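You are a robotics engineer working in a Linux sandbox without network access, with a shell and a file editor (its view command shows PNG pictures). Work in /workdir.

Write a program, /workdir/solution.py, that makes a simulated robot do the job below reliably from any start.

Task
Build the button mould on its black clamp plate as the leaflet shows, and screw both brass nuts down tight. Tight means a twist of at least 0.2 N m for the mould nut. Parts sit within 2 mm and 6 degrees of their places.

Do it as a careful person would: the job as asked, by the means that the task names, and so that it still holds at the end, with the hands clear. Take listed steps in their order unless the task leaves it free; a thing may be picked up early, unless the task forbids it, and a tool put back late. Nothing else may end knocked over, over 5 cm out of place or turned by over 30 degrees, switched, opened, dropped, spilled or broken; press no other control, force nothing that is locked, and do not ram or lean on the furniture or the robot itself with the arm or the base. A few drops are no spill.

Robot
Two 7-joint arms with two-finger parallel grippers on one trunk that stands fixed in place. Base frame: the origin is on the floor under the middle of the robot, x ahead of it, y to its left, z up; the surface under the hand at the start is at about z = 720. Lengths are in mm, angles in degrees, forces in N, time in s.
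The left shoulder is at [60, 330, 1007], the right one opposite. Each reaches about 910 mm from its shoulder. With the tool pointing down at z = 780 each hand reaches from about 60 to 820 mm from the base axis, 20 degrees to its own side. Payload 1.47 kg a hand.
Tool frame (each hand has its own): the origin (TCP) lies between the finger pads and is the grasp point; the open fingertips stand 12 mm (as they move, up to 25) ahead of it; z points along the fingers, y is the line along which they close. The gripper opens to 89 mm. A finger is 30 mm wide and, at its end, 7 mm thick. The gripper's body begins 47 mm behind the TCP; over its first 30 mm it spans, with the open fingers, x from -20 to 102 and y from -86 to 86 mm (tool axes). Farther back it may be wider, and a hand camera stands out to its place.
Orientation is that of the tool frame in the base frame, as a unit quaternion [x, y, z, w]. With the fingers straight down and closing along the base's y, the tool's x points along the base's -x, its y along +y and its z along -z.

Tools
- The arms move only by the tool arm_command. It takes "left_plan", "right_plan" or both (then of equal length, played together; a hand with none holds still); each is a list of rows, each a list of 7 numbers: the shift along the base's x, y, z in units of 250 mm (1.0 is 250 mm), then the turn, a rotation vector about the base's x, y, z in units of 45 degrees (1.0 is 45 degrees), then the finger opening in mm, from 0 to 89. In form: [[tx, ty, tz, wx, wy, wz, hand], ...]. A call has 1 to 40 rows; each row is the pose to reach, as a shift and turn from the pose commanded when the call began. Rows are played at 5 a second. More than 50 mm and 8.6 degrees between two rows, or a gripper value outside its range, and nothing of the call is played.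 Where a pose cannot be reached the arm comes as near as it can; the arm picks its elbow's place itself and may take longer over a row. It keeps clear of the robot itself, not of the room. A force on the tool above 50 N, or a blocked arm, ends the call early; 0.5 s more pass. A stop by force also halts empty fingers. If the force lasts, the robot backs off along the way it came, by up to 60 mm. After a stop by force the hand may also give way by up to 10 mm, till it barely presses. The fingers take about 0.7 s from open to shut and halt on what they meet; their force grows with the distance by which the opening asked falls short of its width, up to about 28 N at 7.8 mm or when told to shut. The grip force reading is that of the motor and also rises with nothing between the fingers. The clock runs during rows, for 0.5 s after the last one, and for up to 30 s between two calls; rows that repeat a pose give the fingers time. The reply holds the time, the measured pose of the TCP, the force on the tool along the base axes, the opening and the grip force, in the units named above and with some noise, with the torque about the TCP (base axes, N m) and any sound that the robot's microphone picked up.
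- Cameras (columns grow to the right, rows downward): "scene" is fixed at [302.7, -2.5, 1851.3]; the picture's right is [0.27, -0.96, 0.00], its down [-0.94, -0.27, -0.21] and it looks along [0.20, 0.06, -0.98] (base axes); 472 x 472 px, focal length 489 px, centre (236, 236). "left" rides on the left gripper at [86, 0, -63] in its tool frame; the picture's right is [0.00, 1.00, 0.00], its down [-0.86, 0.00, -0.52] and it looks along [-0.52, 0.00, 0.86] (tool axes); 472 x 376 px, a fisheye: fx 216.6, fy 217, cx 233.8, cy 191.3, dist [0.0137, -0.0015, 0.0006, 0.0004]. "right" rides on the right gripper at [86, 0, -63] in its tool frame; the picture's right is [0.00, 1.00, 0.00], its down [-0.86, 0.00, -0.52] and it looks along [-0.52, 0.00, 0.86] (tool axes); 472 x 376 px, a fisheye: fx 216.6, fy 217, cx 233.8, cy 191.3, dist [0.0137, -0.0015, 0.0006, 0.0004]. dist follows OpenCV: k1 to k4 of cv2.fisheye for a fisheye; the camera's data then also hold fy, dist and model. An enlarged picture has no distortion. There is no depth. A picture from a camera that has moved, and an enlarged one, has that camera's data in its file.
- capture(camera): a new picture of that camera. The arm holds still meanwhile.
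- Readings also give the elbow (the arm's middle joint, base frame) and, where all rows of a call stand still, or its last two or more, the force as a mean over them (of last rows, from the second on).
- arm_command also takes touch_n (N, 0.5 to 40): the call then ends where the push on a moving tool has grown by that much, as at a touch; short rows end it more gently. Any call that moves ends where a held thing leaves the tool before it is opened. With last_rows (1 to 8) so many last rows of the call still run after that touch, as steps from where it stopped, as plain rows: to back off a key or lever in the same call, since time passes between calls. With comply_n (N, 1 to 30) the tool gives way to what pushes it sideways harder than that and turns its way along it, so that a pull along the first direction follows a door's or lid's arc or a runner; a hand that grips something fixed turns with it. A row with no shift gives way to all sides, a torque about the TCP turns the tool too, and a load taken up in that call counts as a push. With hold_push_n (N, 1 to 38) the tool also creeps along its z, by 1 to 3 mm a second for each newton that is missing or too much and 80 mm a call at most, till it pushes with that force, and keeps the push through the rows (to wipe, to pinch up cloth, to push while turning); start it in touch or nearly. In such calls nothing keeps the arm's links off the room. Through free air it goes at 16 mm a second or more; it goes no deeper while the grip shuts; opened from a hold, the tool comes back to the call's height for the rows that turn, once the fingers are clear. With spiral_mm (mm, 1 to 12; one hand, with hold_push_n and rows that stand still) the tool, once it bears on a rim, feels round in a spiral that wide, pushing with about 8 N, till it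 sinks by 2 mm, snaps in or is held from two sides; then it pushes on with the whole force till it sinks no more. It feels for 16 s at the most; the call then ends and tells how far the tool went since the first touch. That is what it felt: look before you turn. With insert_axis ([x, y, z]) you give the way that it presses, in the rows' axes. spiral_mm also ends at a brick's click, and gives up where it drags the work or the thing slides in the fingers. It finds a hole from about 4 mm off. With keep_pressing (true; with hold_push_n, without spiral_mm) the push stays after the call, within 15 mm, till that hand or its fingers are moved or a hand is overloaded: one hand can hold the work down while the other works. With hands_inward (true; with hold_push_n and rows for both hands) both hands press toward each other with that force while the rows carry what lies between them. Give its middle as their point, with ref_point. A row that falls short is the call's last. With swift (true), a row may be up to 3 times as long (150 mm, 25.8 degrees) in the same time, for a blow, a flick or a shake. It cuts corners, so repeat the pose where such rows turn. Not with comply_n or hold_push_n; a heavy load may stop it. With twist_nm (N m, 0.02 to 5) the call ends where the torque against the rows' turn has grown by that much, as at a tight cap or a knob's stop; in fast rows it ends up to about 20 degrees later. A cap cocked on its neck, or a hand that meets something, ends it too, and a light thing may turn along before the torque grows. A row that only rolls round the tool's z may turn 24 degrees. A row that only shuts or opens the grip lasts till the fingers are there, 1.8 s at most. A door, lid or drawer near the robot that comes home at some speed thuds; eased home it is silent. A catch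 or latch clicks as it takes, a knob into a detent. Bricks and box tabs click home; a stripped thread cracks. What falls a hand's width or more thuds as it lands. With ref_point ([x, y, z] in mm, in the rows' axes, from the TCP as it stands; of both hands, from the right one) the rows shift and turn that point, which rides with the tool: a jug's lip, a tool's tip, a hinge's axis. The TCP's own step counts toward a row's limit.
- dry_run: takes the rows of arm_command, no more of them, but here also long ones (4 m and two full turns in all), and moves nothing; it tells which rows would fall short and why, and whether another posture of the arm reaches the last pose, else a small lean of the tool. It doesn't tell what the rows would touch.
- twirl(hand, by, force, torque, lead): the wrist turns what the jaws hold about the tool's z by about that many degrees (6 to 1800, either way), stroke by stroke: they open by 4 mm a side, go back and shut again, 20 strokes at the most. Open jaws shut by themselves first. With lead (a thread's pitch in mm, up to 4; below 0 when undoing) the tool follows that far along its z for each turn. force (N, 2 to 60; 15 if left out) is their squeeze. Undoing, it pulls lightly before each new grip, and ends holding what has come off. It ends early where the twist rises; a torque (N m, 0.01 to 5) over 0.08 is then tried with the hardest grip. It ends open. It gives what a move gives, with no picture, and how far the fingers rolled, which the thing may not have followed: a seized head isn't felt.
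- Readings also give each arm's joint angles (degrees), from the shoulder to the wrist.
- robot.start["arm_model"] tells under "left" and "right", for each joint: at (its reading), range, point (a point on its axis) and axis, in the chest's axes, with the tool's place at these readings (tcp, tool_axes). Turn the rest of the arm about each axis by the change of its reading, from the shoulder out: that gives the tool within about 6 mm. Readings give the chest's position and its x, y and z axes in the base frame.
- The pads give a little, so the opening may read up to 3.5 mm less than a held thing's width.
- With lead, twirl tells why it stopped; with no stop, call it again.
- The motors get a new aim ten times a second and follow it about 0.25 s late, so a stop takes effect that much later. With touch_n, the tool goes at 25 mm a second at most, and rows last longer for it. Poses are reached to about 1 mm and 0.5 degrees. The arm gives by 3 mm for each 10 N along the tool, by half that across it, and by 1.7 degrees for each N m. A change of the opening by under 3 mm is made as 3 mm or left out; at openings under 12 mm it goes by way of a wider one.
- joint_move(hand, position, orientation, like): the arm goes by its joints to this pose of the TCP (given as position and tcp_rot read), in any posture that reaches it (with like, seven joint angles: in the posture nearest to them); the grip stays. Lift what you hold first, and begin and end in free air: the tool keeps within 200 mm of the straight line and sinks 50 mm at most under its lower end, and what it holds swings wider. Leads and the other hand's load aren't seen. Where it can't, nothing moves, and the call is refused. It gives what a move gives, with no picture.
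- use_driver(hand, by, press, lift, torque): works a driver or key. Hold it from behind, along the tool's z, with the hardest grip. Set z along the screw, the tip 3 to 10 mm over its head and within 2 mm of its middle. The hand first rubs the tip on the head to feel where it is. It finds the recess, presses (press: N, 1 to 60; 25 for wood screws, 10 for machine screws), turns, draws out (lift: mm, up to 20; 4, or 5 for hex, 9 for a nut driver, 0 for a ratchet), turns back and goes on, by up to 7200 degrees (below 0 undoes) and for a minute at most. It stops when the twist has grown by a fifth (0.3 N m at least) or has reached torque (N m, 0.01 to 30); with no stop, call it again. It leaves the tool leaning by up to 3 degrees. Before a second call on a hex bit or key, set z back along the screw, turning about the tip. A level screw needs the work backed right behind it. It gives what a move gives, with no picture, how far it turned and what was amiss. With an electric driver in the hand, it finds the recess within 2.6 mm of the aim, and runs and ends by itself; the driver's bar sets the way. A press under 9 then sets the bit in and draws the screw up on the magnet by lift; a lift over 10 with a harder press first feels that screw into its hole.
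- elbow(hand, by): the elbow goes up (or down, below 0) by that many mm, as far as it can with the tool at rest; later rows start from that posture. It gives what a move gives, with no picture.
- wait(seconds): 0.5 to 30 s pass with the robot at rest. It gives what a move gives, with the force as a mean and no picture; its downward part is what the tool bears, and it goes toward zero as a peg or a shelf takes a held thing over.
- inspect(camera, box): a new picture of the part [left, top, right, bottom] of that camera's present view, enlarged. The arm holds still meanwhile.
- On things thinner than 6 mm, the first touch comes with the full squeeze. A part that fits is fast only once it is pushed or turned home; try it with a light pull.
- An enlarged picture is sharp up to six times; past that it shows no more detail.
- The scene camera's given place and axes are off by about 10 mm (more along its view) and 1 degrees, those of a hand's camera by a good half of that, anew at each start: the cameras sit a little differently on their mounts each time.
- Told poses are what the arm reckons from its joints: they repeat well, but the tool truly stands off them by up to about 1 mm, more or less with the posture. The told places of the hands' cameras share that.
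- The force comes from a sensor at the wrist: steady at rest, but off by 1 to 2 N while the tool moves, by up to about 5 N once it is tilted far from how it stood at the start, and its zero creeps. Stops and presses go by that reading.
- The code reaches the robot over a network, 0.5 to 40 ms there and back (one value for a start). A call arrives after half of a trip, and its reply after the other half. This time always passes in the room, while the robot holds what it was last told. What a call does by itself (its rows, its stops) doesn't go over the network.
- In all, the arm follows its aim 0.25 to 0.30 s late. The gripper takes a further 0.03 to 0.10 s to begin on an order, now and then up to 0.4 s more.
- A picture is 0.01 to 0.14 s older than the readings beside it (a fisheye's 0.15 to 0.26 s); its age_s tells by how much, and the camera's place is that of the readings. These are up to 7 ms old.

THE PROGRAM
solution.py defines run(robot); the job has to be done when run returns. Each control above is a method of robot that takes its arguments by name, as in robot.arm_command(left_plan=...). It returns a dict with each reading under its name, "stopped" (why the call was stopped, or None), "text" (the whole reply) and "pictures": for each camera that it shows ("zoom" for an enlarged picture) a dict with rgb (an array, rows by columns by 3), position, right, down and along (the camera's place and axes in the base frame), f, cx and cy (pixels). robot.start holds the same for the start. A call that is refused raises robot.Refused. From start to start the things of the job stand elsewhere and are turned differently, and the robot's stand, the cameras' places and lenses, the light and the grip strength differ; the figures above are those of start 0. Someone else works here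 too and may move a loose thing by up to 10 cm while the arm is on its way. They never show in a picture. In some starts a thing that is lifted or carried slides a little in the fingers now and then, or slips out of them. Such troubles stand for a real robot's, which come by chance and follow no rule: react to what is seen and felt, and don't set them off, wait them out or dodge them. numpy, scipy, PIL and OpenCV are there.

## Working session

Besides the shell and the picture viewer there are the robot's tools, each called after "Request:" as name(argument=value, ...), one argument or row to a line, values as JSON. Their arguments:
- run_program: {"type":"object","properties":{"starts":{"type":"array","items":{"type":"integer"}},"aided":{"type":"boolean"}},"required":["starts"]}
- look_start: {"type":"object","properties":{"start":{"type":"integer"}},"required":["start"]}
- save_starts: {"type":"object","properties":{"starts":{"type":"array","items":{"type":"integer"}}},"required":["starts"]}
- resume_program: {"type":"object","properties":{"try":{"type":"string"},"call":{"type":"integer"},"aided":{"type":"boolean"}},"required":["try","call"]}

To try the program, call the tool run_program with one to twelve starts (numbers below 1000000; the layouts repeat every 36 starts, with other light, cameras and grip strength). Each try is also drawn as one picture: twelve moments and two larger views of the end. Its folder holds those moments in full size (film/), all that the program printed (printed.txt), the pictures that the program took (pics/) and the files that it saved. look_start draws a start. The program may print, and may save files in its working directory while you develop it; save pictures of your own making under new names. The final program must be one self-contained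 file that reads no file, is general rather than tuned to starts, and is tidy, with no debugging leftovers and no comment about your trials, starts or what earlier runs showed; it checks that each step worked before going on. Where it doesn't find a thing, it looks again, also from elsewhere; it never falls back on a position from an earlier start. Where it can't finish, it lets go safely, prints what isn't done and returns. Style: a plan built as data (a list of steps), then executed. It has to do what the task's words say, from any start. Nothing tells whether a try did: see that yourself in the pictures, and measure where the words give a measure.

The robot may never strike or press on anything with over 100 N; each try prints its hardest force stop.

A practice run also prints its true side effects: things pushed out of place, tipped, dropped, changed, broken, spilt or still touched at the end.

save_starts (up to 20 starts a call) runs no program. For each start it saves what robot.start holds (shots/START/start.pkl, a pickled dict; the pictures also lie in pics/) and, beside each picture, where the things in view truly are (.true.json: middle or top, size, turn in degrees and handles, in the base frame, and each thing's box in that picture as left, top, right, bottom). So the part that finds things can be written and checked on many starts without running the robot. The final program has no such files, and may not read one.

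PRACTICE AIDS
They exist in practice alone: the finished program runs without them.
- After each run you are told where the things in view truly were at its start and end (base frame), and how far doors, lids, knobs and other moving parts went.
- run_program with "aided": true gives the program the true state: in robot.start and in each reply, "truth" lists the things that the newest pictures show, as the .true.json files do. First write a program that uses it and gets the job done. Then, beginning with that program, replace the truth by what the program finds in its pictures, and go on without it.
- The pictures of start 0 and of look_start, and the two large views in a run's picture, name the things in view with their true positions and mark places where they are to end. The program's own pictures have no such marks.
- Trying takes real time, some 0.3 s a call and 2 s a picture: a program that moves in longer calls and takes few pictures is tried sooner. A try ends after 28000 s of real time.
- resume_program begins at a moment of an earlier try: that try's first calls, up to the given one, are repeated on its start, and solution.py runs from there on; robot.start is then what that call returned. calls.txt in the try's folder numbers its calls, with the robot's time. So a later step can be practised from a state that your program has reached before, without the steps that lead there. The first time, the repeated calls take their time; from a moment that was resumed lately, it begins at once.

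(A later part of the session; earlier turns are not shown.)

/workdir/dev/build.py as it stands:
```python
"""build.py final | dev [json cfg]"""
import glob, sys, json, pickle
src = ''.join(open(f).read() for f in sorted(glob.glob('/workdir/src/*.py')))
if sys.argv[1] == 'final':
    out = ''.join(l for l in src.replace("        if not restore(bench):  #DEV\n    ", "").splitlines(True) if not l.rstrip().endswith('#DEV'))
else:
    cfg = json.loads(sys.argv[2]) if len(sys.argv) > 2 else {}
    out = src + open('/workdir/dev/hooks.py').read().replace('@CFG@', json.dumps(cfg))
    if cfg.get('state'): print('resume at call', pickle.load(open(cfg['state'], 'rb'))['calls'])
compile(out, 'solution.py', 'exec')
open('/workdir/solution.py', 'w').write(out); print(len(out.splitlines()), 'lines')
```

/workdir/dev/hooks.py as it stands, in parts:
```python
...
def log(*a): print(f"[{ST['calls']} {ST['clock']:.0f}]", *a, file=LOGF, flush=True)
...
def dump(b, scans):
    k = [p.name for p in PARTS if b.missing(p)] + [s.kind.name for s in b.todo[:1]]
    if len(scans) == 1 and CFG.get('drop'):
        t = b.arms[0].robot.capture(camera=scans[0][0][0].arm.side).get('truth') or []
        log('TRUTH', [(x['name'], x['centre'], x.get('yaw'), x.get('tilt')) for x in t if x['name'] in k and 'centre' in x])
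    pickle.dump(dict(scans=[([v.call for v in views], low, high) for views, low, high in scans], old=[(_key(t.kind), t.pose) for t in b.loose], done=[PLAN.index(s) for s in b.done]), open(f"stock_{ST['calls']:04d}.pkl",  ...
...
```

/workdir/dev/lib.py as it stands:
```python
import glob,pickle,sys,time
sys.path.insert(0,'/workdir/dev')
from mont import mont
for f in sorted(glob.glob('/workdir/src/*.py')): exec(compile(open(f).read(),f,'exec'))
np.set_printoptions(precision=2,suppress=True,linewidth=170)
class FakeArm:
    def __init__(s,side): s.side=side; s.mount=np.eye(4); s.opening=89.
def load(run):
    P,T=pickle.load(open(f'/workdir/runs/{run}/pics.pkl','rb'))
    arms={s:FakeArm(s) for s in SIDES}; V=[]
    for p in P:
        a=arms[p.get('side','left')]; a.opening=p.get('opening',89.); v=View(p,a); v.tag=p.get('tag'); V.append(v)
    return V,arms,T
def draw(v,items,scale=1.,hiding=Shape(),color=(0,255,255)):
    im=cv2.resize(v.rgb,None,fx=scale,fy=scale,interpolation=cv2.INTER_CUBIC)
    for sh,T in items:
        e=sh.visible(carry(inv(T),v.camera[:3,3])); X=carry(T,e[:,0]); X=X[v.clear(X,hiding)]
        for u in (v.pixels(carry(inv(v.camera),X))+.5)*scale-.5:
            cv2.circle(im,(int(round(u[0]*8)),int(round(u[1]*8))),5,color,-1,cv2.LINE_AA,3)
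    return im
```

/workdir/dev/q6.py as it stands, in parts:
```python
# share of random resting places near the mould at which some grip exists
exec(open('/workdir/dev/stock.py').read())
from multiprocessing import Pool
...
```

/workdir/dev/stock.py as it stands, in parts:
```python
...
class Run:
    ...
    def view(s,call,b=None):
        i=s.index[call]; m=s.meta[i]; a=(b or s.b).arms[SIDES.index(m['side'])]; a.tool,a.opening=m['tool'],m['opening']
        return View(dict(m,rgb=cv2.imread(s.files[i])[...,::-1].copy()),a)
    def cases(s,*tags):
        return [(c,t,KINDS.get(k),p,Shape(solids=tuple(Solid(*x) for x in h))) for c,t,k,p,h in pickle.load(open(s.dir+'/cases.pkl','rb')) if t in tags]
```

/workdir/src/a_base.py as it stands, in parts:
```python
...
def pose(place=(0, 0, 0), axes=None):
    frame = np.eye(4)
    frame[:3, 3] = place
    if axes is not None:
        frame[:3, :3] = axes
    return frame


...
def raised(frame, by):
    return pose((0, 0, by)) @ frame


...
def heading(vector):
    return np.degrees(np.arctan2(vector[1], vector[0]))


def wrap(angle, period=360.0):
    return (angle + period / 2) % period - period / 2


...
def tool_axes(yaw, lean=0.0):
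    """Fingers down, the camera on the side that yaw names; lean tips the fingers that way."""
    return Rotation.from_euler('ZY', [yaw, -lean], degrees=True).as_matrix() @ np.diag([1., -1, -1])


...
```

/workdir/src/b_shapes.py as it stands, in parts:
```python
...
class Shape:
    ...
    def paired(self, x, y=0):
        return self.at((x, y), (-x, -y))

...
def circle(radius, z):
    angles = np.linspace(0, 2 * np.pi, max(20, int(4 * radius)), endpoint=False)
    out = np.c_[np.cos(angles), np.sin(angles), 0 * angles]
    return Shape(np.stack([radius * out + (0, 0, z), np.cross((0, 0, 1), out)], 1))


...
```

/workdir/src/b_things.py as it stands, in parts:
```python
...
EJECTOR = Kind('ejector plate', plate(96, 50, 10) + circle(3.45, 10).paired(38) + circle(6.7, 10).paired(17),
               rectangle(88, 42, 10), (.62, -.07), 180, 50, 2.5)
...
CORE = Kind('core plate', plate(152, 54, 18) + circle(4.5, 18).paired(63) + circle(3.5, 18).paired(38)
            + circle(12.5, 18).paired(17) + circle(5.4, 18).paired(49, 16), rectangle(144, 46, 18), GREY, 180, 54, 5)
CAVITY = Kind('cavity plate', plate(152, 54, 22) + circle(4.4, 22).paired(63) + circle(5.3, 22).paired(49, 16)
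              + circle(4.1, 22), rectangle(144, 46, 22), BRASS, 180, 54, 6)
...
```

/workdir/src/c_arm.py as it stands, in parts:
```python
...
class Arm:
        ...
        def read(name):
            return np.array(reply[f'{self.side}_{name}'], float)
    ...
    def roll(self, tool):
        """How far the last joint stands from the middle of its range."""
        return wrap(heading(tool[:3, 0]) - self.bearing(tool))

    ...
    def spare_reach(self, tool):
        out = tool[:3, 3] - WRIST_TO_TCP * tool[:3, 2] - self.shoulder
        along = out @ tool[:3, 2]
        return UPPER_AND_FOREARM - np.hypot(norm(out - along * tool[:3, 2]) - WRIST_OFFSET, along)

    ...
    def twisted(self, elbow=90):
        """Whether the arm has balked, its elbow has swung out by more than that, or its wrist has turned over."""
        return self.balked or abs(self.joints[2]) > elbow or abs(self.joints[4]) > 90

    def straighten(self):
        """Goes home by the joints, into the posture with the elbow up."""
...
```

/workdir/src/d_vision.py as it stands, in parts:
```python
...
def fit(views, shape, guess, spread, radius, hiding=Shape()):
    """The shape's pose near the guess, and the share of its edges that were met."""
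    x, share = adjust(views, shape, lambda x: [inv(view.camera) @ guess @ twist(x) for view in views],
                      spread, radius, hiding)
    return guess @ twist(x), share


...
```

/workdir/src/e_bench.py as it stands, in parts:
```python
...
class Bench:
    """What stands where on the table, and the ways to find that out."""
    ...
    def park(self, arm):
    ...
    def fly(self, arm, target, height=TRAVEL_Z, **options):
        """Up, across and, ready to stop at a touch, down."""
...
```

```bash
cd /workdir; cat > dev/x3.py <<'E'
def exp(robot):
    b = Bench(robot); arm = b.arms[1]
    for a in b.arms: b.park(a)
    rng = np.random.default_rng(1); out = []
    def tool_at(x, y, z, roll, lean):
        yaw = heading(np.array([x, y]) - arm.shoulder[:2]) + roll
        for _ in range(8):
            t = pose((x, y, z), tool_axes(yaw, lean)); yaw += 0.7 * wrap(roll - arm.roll(t))
        return t
    while len(out) < 170:
        s = tool_at(rng.uniform(380, 700), rng.uniform(-250, 100), 900, rng.uniform(-135, 135), -30)
        e = tool_at(rng.uniform(340, 520), rng.uniform(-200, 200), 800, rng.uniform(-110, 110), 65)
        if min(arm.spare_reach(t) for t in (s, e, raised(s, -150), raised(e, 100))) < 5: continue
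        res = []
        for stage, (t, h) in enumerate(((s, 900), (e, 900), (arm.home, 900))):
            try: b.fly(arm, t, h); res.append((1, arm.joints))
            except Trouble as ex:
                res.append((0, arm.joints)); break
        if len(res) < 3 or arm.twisted(50):
            try: arm.straighten()
            except Exception as ex: log('EX', ex); break
        out.append((s, e, arm.roll(s), arm.roll(e), arm.spare_reach(e), res))
        pickle.dump(out, open('dry.pkl', 'wb'))
E
python dev/build.py dev '{"exp":"/workdir/dev/x3.py"}'
```

```text
1847 lines
```

Request:
run_program(
  starts=[0],
  aided=true,
)

```text
start 0: the program ran to its end; ended at 3514 s after 955 calls; force stops 0; side effects: none; picture: runs/031_start0/film.png
truly, at the start (base frame, mm): ejector plate middle [343.0, 226.0, 725.0], turned -14.0 degrees; retainer plate middle [615.0, 475.0, 725.0], turned -145.0 degrees; core plate middle [578.0, 262.0, 729.0], turned 164.0 degrees; cavity plate middle [572.0, -297.0, 731.0], turned -164.0 degrees; riser block middle [762.0, 376.0, 738.0], turned 140.0 degrees; ejector pin middle [735.0, 132.0, 754.0], turned -90.0 degrees; return spring middle [674.0, -97.0, 728.0], turned -150.0 degrees; core insert middle [371.0, -15.0, 730.0], turned -139.0 degrees; guide pillar middle [711.0, -209.0, 738.0], turned -102.0 degrees; riser block middle [734.0, 213.0, 738.0], turned -170.0 degrees; ejector pin middle [735.0, 84.0, 754.0], turned -90.0 degrees; return spring middle [485.0, -148.0, 728.0], turned -48.0 degrees; core insert middle [864.0, -176.0, 730.0], turned 170.0 degrees; guide pillar middle [450.0, 86.0, 738.0], turned 80.0 degrees; sprue bush middle [672.0, -4.0, 737.0], turned 141.0 degrees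; locating ring middle [632.0, -182.0, 725.0], turned -56.0 degrees
truly, at the end (base frame, mm): ejector plate middle [343.0, 226.0, 725.0], turned -14.0 degrees; retainer plate middle [615.0, 475.0, 725.0], turned -145.0 degrees; core plate middle [578.0, 262.0, 729.0], turned 164.0 degrees; cavity plate middle [572.0, -297.0, 731.0], turned -164.0 degrees; riser block middle [762.0, 376.0, 738.0], turned 140.0 degrees; ejector pin middle [735.0, 132.0, 754.0], turned -90.0 degrees; return spring middle [674.0, -97.0, 728.0], turned -150.0 degrees; core insert middle [371.0, -15.0, 730.0], turned -139.0 degrees; guide pillar middle [711.0, -209.0, 738.0], turned -102.0 degrees; riser block middle [734.0, 213.0, 738.0], turned -170.0 degrees; ejector pin middle [735.0, 84.0, 754.0], turned -90.0 degrees; return spring middle [485.0, -148.0, 728.0], turned -48.0 degrees; core insert middle [864.0, -176.0, 730.0], turned 170.0 degrees; guide pillar middle [450.0, 86.0, 738.0], turned 80.0 degrees; sprue bush middle [672.0, -4.0, 737.0], turned 141.0 degrees; locating ring middle [632.0, -182.0, 725.0], turned -56.0 degrees
```

```bash
cd /workdir; python - <<'E'
import pickle,collections,re,numpy as np
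o=pickle.load(open('runs/031_start0/dry.pkl','rb')); print(len(o))
print('start fails',[(round(x[2]),np.round(x[0][:2,3]).astype(int).tolist()) for x in o if not x[5][0][0]])
T=collections.defaultdict(lambda:[0,0,0])
for x in o:
    if len(x[5])<2: continue
    d=np.hypot(*(x[1][:2,3]-(60,-330))); k=(int(d//100)*100,int((x[3]+110)//31.5*31.5-110+16))
    T[k][0]+=1; T[k][1]+=1-x[5][1][0]; T[k][2]+=abs(x[5][1][1][4])>125
rs=sorted({k[1] for k in T}); print('fail,flipped/n',rs)
for d in sorted({k[0] for k in T}): print(d,*[f'{T[d,r][1]},{T[d,r][2]}/{T[d,r][0]:<4}' for r in rs])
print('end fails',[(round(x[2]),round(x[3]),round(x[4]),np.round(x[5][1][1]).astype(int).tolist()) for x in o if len(x[5])>1 and not x[5][1][0]])
print('home fails',sum(len(x[5])>2 and not x[5][2][0] for x in o))
E
```

```text
170
start fails []
fail,flipped/n [-94, -62, -31, 0, 32, 63, 95]
300 0,0/2    1,1/1    0,0/1    1,2/3    0,0/0    0,1/4    0,1/4   
400 0,0/11   0,1/7    1,8/12   1,5/8    0,3/5    0,2/13   0,0/9   
500 0,0/9    0,1/8    0,6/12   0,4/6    0,5/11   0,0/10   0,0/10  
600 0,0/5    0,1/4    0,1/4    0,1/2    0,1/3    0,0/2    0,0/4   
end fails [(109, -9, 434, [2, -115, 138, 162, 176, 43, -38]), (96, -63, 461, [-45, -74, 112, 148, 173, 0, -73]), (-37, 12, 475, [57, -107, -147, 169, -175, 37, 30]), (112, -29, 407, [-34, -57, 96, 150, 176, 22, -110])]
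home fails 3
```

```bash
cd /workdir; cat > /tmp/a.py <<'E'
exec(open('/workdir/dev/stock.py').read())
import re
marks={EJECTOR:circle(6.7,10).paired(17),CORE:circle(12.5,18).paired(17)+circle(5.4,18).paired(49,16),CAVITY:circle(5.3,22).paired(49,16)}
out={k:[] for k in marks}; 
for d in sorted(glob.glob('/workdir/runs/02[5-9]_*')):
    if not glob.glob(d+'/cases.pkl'): continue
    R=Run(d.split('/')[-1]); n=0
    for c,t,k,p,h in R.cases('over','close00'):
        if k in marks:
            v=R.view(c); p2,s=fit([v],k.shape,p,[1,1,0,0,0,.5],1.5,h)
            if s<0.6: continue
            m=fit([v],marks[k],p2,[.2,.2,0,0,0,0],1,h)[1]
            out[k].append((d[-11:].replace('_start','s').replace('/','')[-6:],c,t[0],round(s,2),round(m,2)))
for k in out:
    print(k.name)
    import itertools
    for r,g in itertools.groupby(out[k],key=lambda x:x[0]): print('  ',r,' '.join(f'{x[2]}{x[4]:.2f}' for x in list(g)[:12]))
E
python /tmp/a.py
```

```text
ejector plate
   025s0 o1.00
   025s1 o0.94
   025s12 o1.00
   025s13 o1.00
   025s14 o1.00
   025s6 o1.00
   026s1 o0.90 c0.98 o0.98
   026s3 o1.00 c1.00 o1.00
   026s4 o0.96
   026s6 o1.00
   027s10 o0.79 c0.98 o0.90
   027s11 o0.98 c0.98 o1.00
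   027s5 o0.98 c0.98 o0.98
   027s7 o1.00 c0.98 o0.96
   027s9 o0.88 c0.98 o0.98
   029s10 o0.90 o1.00 c0.00 o0.00 o0.00 c0.98 o1.00 c0.98 o1.00
   029s14 o1.00 c0.00 o0.00
   029s2 o0.98 o0.94 c0.00 c0.00 c0.00 c0.00 c0.00 c0.00 c0.00 c0.00 c0.00 c0.00
   029s3 o0.98 o0.00 c1.00 o0.98 o0.98 o0.92 c1.00 o1.00 c1.00 o1.00
   029s7 o1.00 c0.00 o0.00 c0.98 o1.00 o1.00 c0.00 o0.00 c1.00 o1.00 c1.00 c1.00
   029s9 o0.92
core plate
   025s0 o0.73
   025s1 o0.82
   025s13 o0.78
   025s14 o0.85
   025s6 o0.89
   026s1 o0.89
   026s4 o0.84
   026s6 o0.89 o0.92 o0.89 o0.91 o0.92 o0.89 o0.89 c0.61 o0.79 o0.86 c0.58 o0.87
   027s10 o0.81
   027s5 o0.85
   027s7 o0.81 c0.65 o0.85
   027s9 o0.80 c0.59 o0.80
   029s10 o0.83
cavity plate
   025s0 o0.95
   025s1 o0.95
   025s13 o1.00 o1.00
   025s14 o1.00
   025s6 o0.88 o0.90
   026s1 o1.00 o0.76 o0.79 o0.81 o0.83 o0.76 o0.95 o0.81 o0.86 o1.00 o0.81 o0.81
   026s3 o0.76
   026s4 o0.90 c1.00 o0.88 c1.00 o1.00 c1.00 o0.81 c1.00 o0.86
   026s6 o0.90
   027s7 o0.81 o0.76 c0.88 o0.74
   027s9 o1.00 c1.00 o0.93
   029s7 o0.88
```

```bash
cd /workdir; wc -l src/* dev/*.py; cat src/a_base.py src/b_shapes.py src/b_things.py
```

```text
    83 src/a_base.py
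   149 src/b_shapes.py
   161 src/b_things.py
   171 src/c_arm.py
   251 src/d_vision.py
   272 src/e_bench.py
   204 src/f_planner.py
   424 src/g_skills.py
    11 dev/build.py
    40 dev/collect.py
    25 dev/drops.py
     6 dev/ed.py
   132 dev/hooks.py
    32 dev/kinds0.py
    20 dev/lib.py
    48 dev/lib0.py
    24 dev/m10.py
    14 dev/m11.py
    17 dev/m12.py
    12 dev/m13.py
    24 dev/m14.py
    28 dev/m5.py
    19 dev/m6.py
    15 dev/m7.py
     7 dev/m8.py
    26 dev/m9.py
    29 dev/meas0.py
    41 dev/meas1.py
    69 dev/meas2.py
    55 dev/meas3.py
    25 dev/meas4.py
    14 dev/mont.py
     9 dev/q1.py
    10 dev/q2.py
    23 dev/q3.py
    20 dev/q4.py
    25 dev/q5.py
    27 dev/q6.py
    26 dev/q7.py
    43 dev/stock.py
    24 dev/t1.py
    23 dev/t2.py
    83 dev/vis0.py
    15 dev/x1.py
    46 dev/x2.py
    23 dev/x3.py
  2845 total
"""Builds the button mould on its clamp plate and screws both nuts down.

Every thing has a wire model that is fitted to the hand cameras' pictures. The plan (PLAN) is a
list of steps; for each one the program picks a hand and a grip that are in reach and clear of
the neighbours, fetches the part, measures it in the fingers, and feels it home.
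Lengths are in mm, angles in degrees, forces in N.
"""
import itertools
from collections import Counter
from dataclasses import dataclass, field

import cv2
import numpy as np
from scipy.optimize import least_squares
from scipy.spatial.transform import Rotation

TABLE = 720.0
SIDES = ('left', 'right')


class Trouble(Exception):
    """A step went wrong in a way that a new attempt may mend."""


# ---------------------------------------------------------------------------------- geometry

inv = np.linalg.inv
norm = np.linalg.norm


def pose(place=(0, 0, 0), axes=None):
    frame = np.eye(4)
    frame[:3, 3] = place
    if axes is not None:
        frame[:3, :3] = axes
    return frame


def twist(step):
    """The pose for a shift (first three) and a rotation vector (last three)."""
    return pose(step[:3], Rotation.from_rotvec(step[3:], degrees=True).as_matrix())


def untwist(frame):
    return np.r_[frame[:3, 3], Rotation.from_matrix(frame[:3, :3]).as_rotvec(degrees=True)]


def blend(start, end, part):
    return start @ twist(part * untwist(inv(start) @ end))


def upright(x, y, z=TABLE, yaw=0.0):
    return twist([x, y, z, 0, 0, yaw])


def raised(frame, by):
    return pose((0, 0, by)) @ frame


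def carry(frame, points):
    return np.asarray(points, float) @ frame[:3, :3].T + frame[:3, 3]


def heading(vector):
    return np.degrees(np.arctan2(vector[1], vector[0]))


def wrap(angle, period=360.0):
    return (angle + period / 2) % period - period / 2


def gap(a, b):
    """Distance of two poses, seen from above."""
    return norm(a[:2, 3] - b[:2, 3])


def tool_axes(yaw, lean=0.0):
    """Fingers down, the camera on the side that yaw names; lean tips the fingers that way."""
    return Rotation.from_euler('ZY', [yaw, -lean], degrees=True).as_matrix() @ np.diag([1., -1, -1])


def lean_of(tool):
    return np.degrees(np.arcsin(tool[2, 0]))


# ------------------------------------------------------------------------------------ shapes

@dataclass
class Solid:
    """A box, or a drum round its z, given by its middle and its half sizes."""
    frame: np.ndarray
    half: np.ndarray
    drum: bool = False

    def moved(self, frame):
        return Solid(frame @ self.frame, self.half, self.drum)

    def hides(self, eye, points, margin):
        back = inv(self.frame)
        start, half = carry(back, points), self.half + margin
        way = carry(back, eye) - start
        way[np.abs(way) < 1e-9] = 1e-9
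        ends = np.sort([(-half - start) / way, (half - start) / way], axis=0)
        if self.drum:
            length = (way[:, :2] ** 2).sum(1)
            middle = -(start * way)[:, :2].sum(1) / length
            chord = middle ** 2 - ((start[:, :2] ** 2).sum(1) - half[0] ** 2) / length
            ends[:, :, 0] = ends[:, :, 1] = middle + np.sqrt(np.maximum(chord, 0)) * [[-1], [1]]
        return np.maximum(ends[0].max(1), 0) < np.minimum(ends[1].min(1), 1)

    def distance(self, points):
        local = np.abs(carry(inv(self.frame), points))
        if self.drum:
            local[:, 0], local[:, 1] = norm(local[:, :2], axis=1), 0
        out = local - self.half
        return norm(np.maximum(out, 0), axis=1) + np.minimum(out.max(1), 0)

    def skin(self):
        step = max(3.0, self.half.max() / 25)
        grid = np.stack(np.meshgrid(*(np.linspace(-1, 1, int(2 * h / step) + 2) for h in self.half)), -1)
        grid = grid[np.abs(grid).max(-1) > 0.999]
        if self.drum:
            flat = grid[:, :2]
            flat *= np.abs(flat).max(1, keepdims=True) / np.maximum(norm(flat, axis=1, keepdims=True), 1e-9)
        return carry(self.frame, grid * self.half)

    def sides(self, eye):
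        """The two lines that bound a drum as this eye sees it."""
        seen, (radius, _, high) = carry(inv(self.frame), eye), self.half
        if norm(seen[:2]) < 1.5 * radius:
            return np.zeros((0, 2, 3))
        angles = np.arctan2(seen[1], seen[0]) + np.array([1, -1]) * np.arccos(radius / norm(seen[:2]))
        return np.vstack([stroke(*carry(self.frame, [(x, y, -high), (x, y, high)]))
                          for x, y in radius * np.c_[np.cos(angles), np.sin(angles)]])


def stroke(start, end):
    """Points along a straight edge, each with the edge's direction."""
    way = np.subtract(end, start)
    count = int(np.clip(norm(way) / 1.5, 2, 60))
    points = start + (np.arange(count)[:, None] + 0.5) / count * way
    return np.stack([points, np.tile(way / norm(way), (count, 1))], 1)


def between(low, high):
    return Solid(pose(np.add(low, high) / 2), np.abs(np.subtract(high, low)) / 2)


@dataclass
class Shape:
    """Edges to look for and solids that are in the way. The origin is under the middle."""
    edges: np.ndarray = field(default_factory=lambda: np.zeros((0, 2, 3)))
    solids: tuple = ()

    def __add__(self, other):
        return Shape(np.vstack([self.edges, other.edges]), self.solids + other.solids)

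    def moved(self, frame):
        edges = self.edges @ frame[:3, :3].T
        edges[:, 0] += frame[:3, 3]
        return Shape(edges, tuple(solid.moved(frame) for solid in self.solids))

    def at(self, *places):
        return sum((self.moved(pose((*place, 0)[:3])) for place in places), Shape())

    def paired(self, x, y=0):
        return self.at((x, y), (-x, -y))

    def hides(self, eye, points, margin):
        hidden = np.zeros(len(points), bool)
        for solid in self.solids:
            hidden |= solid.hides(eye, points, margin)
        return hidden

    def distance(self, points):
        return np.min([np.full(len(points), np.inf)] + [solid.distance(points) for solid in self.solids], axis=0)

    def skin(self):
        return np.vstack([solid.skin() for solid in self.solids])

    def visible(self, eye):
        edges = np.vstack([self.edges, *(solid.sides(eye) for solid in self.solids if solid.drum)])
        return edges[~self.hides(eye, edges[:, 0], -0.25)]


def circle(radius, z):
    angles = np.linspace(0, 2 * np.pi, max(20, int(4 * radius)), endpoint=False)
    out = np.c_[np.cos(angles), np.sin(angles), 0 * angles]
    return Shape(np.stack([radius * out + (0, 0, z), np.cross((0, 0, 1), out)], 1))


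def polygon(corners):
    corners = np.array(corners, float)
    return Shape(np.vstack([stroke(a, b) for a, b in zip(corners, np.roll(corners, 1, 0))]))


def rectangle(length, width, z):
    return polygon([(a * length / 2, b * width / 2, z) for a, b in ((1, 1), (1, -1), (-1, -1), (-1, 1))])


def block(length, width, height, bevel=0.0):
    solid = between((-length / 2, -width / 2, 0), (length / 2, width / 2, height))
    return rectangle(length - 2 * bevel, width - 2 * bevel, height) + Shape(solids=(solid,))


def plate(length, width, height):
    return block(length, width, height) + rectangle(length, width, 0)


def drum(radius, low, high, chamfer=0.0):
    solid = Solid(pose((0, 0, (low + high) / 2)), np.array([radius, radius, (high - low) / 2]), True)
    return Shape(solids=(solid,)) + circle(radius - chamfer, high)


def fingertip(opening):
    """How far the fingertips stand ahead of the TCP."""
    return np.sqrt(55 ** 2 - (opening / 2 - 9.035) ** 2) - 30.04


def hand(opening, closing_to=None):
    """The gripper with its camera, in the tool frame."""
    boxes = [((-20, -50, -62), (20, 50, -47)), ((-30, -54, -100), (30, 54, -62)),
             ((-38, -50, -220), (38, 50, -100)), ((-52, -18, -122), (-30, 18, -80)),
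             ((30, -10, -130), (60, 10, -90)), ((55, -10, -105), (80, 10, -68))]
    tip = fingertip(closing_to or opening)
    for side in (1, -1):
        for wide, inner, outer, back, front in ((15, 0, 7, -38, 0), (10, 7, 14, -20, -4), (12, 7, 20, -38, -20),
                                                (16, 0, 27, -58, -38), (8, 22, 44, -85, -48)):
            boxes.append(((-wide, side * (opening / 2 + inner), tip + back),
                          (wide, side * (opening / 2 + outer), tip + front)))
    boxes.append(((74, -13, -95), (112, 13, -55)))
    return Shape(solids=tuple(between(low, high) for low, high in boxes))


# ------------------------------------------------------------------------------------ things

@dataclass(eq=False)
class Kind:
    name: str
    shape: Shape
    face: Shape             # a line on a face that looks up
    colour: tuple           # of that face, against the table
    symmetry: float = 0     # the turn that leaves it as it was; 0 for a round thing
    width: float = 0        # between the fingers, along its y
    tips: float = 0         # height of the fingertips over its foot

    def __post_init__(self):
        self.part = self
        self.height, self.level = self.shape.skin()[:, 2].max(), self.face.edges[0, 0, 2]
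        self.size = norm(self.shape.edges[:, 0, :2], axis=1).max()
        self.yaw_step = max(3.0, 100 / self.size)

    def yaws(self):
        return np.arange(0, max(self.symmetry, 1), self.yaw_step)

    def alike(self, place):
        """The poses that look the same as this one."""
        return [place @ upright(0, 0, 0, yaw) for yaw in np.arange(0, 360, self.symmetry or 15)]


class Fallen(Kind):
    """A part whose top has tipped toward +x by `tip`; its outline is seen at the height `level`.
    It is taken with the fingertips `ahead` of its middle, and turned back by `lift`."""

    def __init__(self, part, tip, symmetry, level, width, ahead, lift):
        rest = twist([0, 0, 0, 0, tip, 0]) @ pose((0, 0, -part.height / 2))
        self.rest = raised(rest, -carry(rest, part.shape.skin())[:, 2].min())
        face = Shape(stroke(np.array([0, 0, 2]), (0, 0, part.height - 2))) if symmetry else part.face
        rims = [circle(solid.half[0] - inward, solid.frame[2, 3] + end * (solid.half[2] - back))
                for solid in part.shape.solids if solid.drum for end in (1, -1) for inward, back in ((0, .9), (.9, 0))]
        bores = part.shape.distance(part.shape.edges[:, 0] * (1.4, 1.4, 1)) < 0.1
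        shape = sum(rims, Shape(part.shape.edges[bores | (not rims)], part.shape.solids)).moved(self.rest)
        super().__init__(f'fallen {part.name}', shape, face.moved(self.rest), part.colour, symmetry, width, 1)
        self.part, self.level, self.ahead, self.lift = part, level, ahead, lift


GREY, BRASS, WOOD = (-.18, -.19), (-.04, .31), (-.09, -.03)
BOLT = polygon([(5.55 * np.sin(a), 5.55 * np.cos(a), 17.7) for a in np.arange(6) * np.pi / 3])
BOLT.solids = drum(4.8, 14, 17.7).solids
CLAMP = Kind('clamp plate', block(200, 96, 14, .5) + BOLT.paired(90, 37) + BOLT.paired(90, -37)
             + drum(4, 14, 104, 1).paired(63) + drum(3, 14, 60, 1.1).paired(38)
             + drum(3, 14, 23, 1.1).paired(63, 17) + drum(3, 14, 23, 1.1).paired(63, -17),
             rectangle(186, 84, 14), (-.15, -.16), 180)
RACK = Kind('pin rack', block(190, 40, 16) + circle(5.8, 16).paired(72) + circle(5.8, 16).paired(24),
            rectangle(180, 30, 16), WOOD, 180)
STAND = Kind('wooden block', block(40, 40, 25) + circle(4.5, 25), rectangle(30, 30, 25), WOOD, 90)
SLOPE = twist([0, 0, 1, 60, 0, 0])
LEAFLET = Kind('leaflet', block(420, 320, 2).moved(SLOPE @ pose((0, 160, -2))),
               Shape(stroke(np.array([-210, 2, 1]), (210, 2, 1))), (-.15, -.12), 360)

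EJECTOR = Kind('ejector plate', plate(96, 50, 10) + circle(3.45, 10).paired(38) + circle(6.7, 10).paired(17),
               rectangle(88, 42, 10), (.62, -.07), 180, 50, 2.5)
RETAINER = Kind('retainer plate', plate(96, 50, 10) + circle(3.3, 10).paired(38) + circle(3.3, 10).paired(17),
                rectangle(88, 42, 10), (-.63, .17), 180, 50, 2.5)
CORNER = Shape(stroke(np.zeros(3), (0, 0, 36)))
RISER = Kind('riser block', plate(26, 54, 36) + circle(4.45, 36) + circle(3.5, 36).paired(0, 17)
             + CORNER.paired(13, 27) + CORNER.paired(13, -27),
             rectangle(18, 46, 36), (-.55, -.56), 180, 54, 24)
CORE = Kind('core plate', plate(152, 54, 18) + circle(4.5, 18).paired(63) + circle(3.5, 18).paired(38)
            + circle(12.5, 18).paired(17) + circle(5.4, 18).paired(49, 16), rectangle(144, 46, 18), GREY, 180, 54, 5)
CAVITY = Kind('cavity plate', plate(152, 54, 22) + circle(4.4, 22).paired(63) + circle(5.3, 22).paired(49, 16)
              + circle(4.1, 22), rectangle(144, 46, 22), BRASS, 180, 54, 6)
PIN = Kind('ejector pin', drum(6, 0, 4) + drum(3, 4, 59.5, 1), circle(4.5, 4), GREY, 0, 6, 42)
RACKED_PIN = Kind('ejector pin', PIN.shape + circle(5.8, 12.8), PIN.face, GREY)
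SPRING = Kind('return spring', drum(7, 0, 16) + circle(7, 0) + circle(3.6, 16), circle(5.3, 16), (-.04, .62), 0, 14, 5)
INSERT = Kind('core insert', drum(12, 0, 8) + circle(12, 0) + drum(9, 8, 20, 1) + circle(3.9, 20).at((0, 0, 0), (0, 0, -20)),
              circle(6, 20), (.28, .26), 0, 18, 10.5)
PILLAR = Kind('guide pillar', drum(5, 0, 36, 1), circle(2, 36), GREY, 0, 10, 22)
SPRUE = Kind('sprue bush', drum(3.9, 0, 22) + drum(11, 22, 34, .8) + circle(11, 22) + circle(4.8, 34),
             circle(7.5, 34), GREY, 0, 22, 24.5)
RING = Kind('locating ring', drum(24, 0, 10, .7) + circle(24, 0) + circle(12.1, 10), circle(18, 10), GREY, 0, 48, 2.5)
NUT = Kind('mould nut', drum(12.7, 0, 13.5, .7) + circle(4.9, 13.5), circle(8.5, 13.5), (0, .62), 0, 26, 3)
FALLEN = [Fallen(PIN, 93.2, 360, 4.5, 6, -8, 93), Fallen(SPRING, 90, 180, 7, 14, -2, 75),
          Fallen(RISER, 90, 180, 26, 54, 0, 75), Fallen(PILLAR, 90, 180, 5, 10, -1, 90),
          Fallen(INSERT, 105, 360, 11, 24, -2, 80), Fallen(INSERT, 180, 0, 20, 24, -4, 75),
          Fallen(SPRUE, 90, 360, 11, 22, 1, 90), Fallen(SPRUE, 72, 360, 10, 22, 1, 72),
          Fallen(SPRUE, 180, 0, 12, 22, -8, 75), Fallen(NUT, 90, 180, 12.7, 26, 2, 65)]


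@dataclass(eq=False)
class Thing:
    kind: Kind
    pose: np.ndarray

    @property
    def shape(self):
        return self.kind.shape.moved(self.pose)

    @property
    def top(self):
        return carry(self.pose, (0, 0, self.kind.height))

    @property
    def astray(self):
        """Whether it has fallen over or lies on something else."""
        return self.kind is not self.kind.part or self.pose[2, 3] > TABLE + 6

    @property
    def middle(self):
        solids = self.shape.solids
        return np.average([solid.frame[:3, 3] for solid in solids], 0, [solid.half.prod() for solid in solids])

    def overlaps(self, shape, by=1.5):
        return shape.distance(np.vstack([self.shape.skin(), self.middle])).min() < -by

    def drop_onto(self, shape):
        """Tips the thing till it rests on the table and on the low parts of a shape."""
        points, middle = self.shape.skin(), self.middle
        floor = np.full(len(points), TABLE)
        for solid in shape.solids:
            top = solid.frame[2, 3] + solid.half[2]
            if top < self.pose[2, 3] + 25:
                over = solid.distance(points * (1, 1, 0) + (0, 0, solid.frame[2, 3])) < -1
                floor[over] = np.maximum(floor[over], top)
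        slopes = np.mgrid[-20:21, -20:21].reshape(2, -1).T / 40
        rises = (floor - points[:, 2] - slopes @ (points - middle)[:, :2].T).max(1)
        best = (rises + 2 * norm(slopes, axis=1)).argmin()
        tip = np.degrees(slopes[best, ::-1] * (1, -1))
        self.pose = raised(twist([*middle, *tip, 0]), rises[best]) @ pose(-middle) @ self.pose


def together(things):
    return sum((thing.shape for thing in things), Shape())


@dataclass(eq=False)
class Step:
    kind: Kind
    seat: tuple     # where its foot belongs, in the clamp plate's frame
    entry: float    # the height at which its foot first meets the mould


PLAN = [
    Step(EJECTOR, (0, 0, 14), 60),
    Step(PIN, (17, 0, 20), 24),
    Step(PIN, (-17, 0, 20), 24),
    Step(RETAINER, (0, 0, 24), 79.5),
    Step(SPRING, (38, 0, 34), 60),
    Step(SPRING, (-38, 0, 34), 60),
    Step(RISER, (63, 0, 14), 104),
    Step(RISER, (-63, 0, 14), 104),
    Step(CORE, (0, 0, 50), 104),
    Step(INSERT, (17, 0, 60), 79.5),
    Step(INSERT, (-17, 0, 60), 79.5),
    Step(PILLAR, (49, 16, 54), 68),
    Step(PILLAR, (-49, -16, 54), 68),
    Step(CAVITY, (0, 0, 68), 104),
    Step(SPRUE, (0, 0, 68), 90),
    Step(RING, (0, 0, 90), 102),
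    Step(NUT, (63, 0, 90), 104),
    Step(NUT, (-63, 0, 90), 104),
]
PARTS = list(dict.fromkeys(step.kind for step in PLAN))
```

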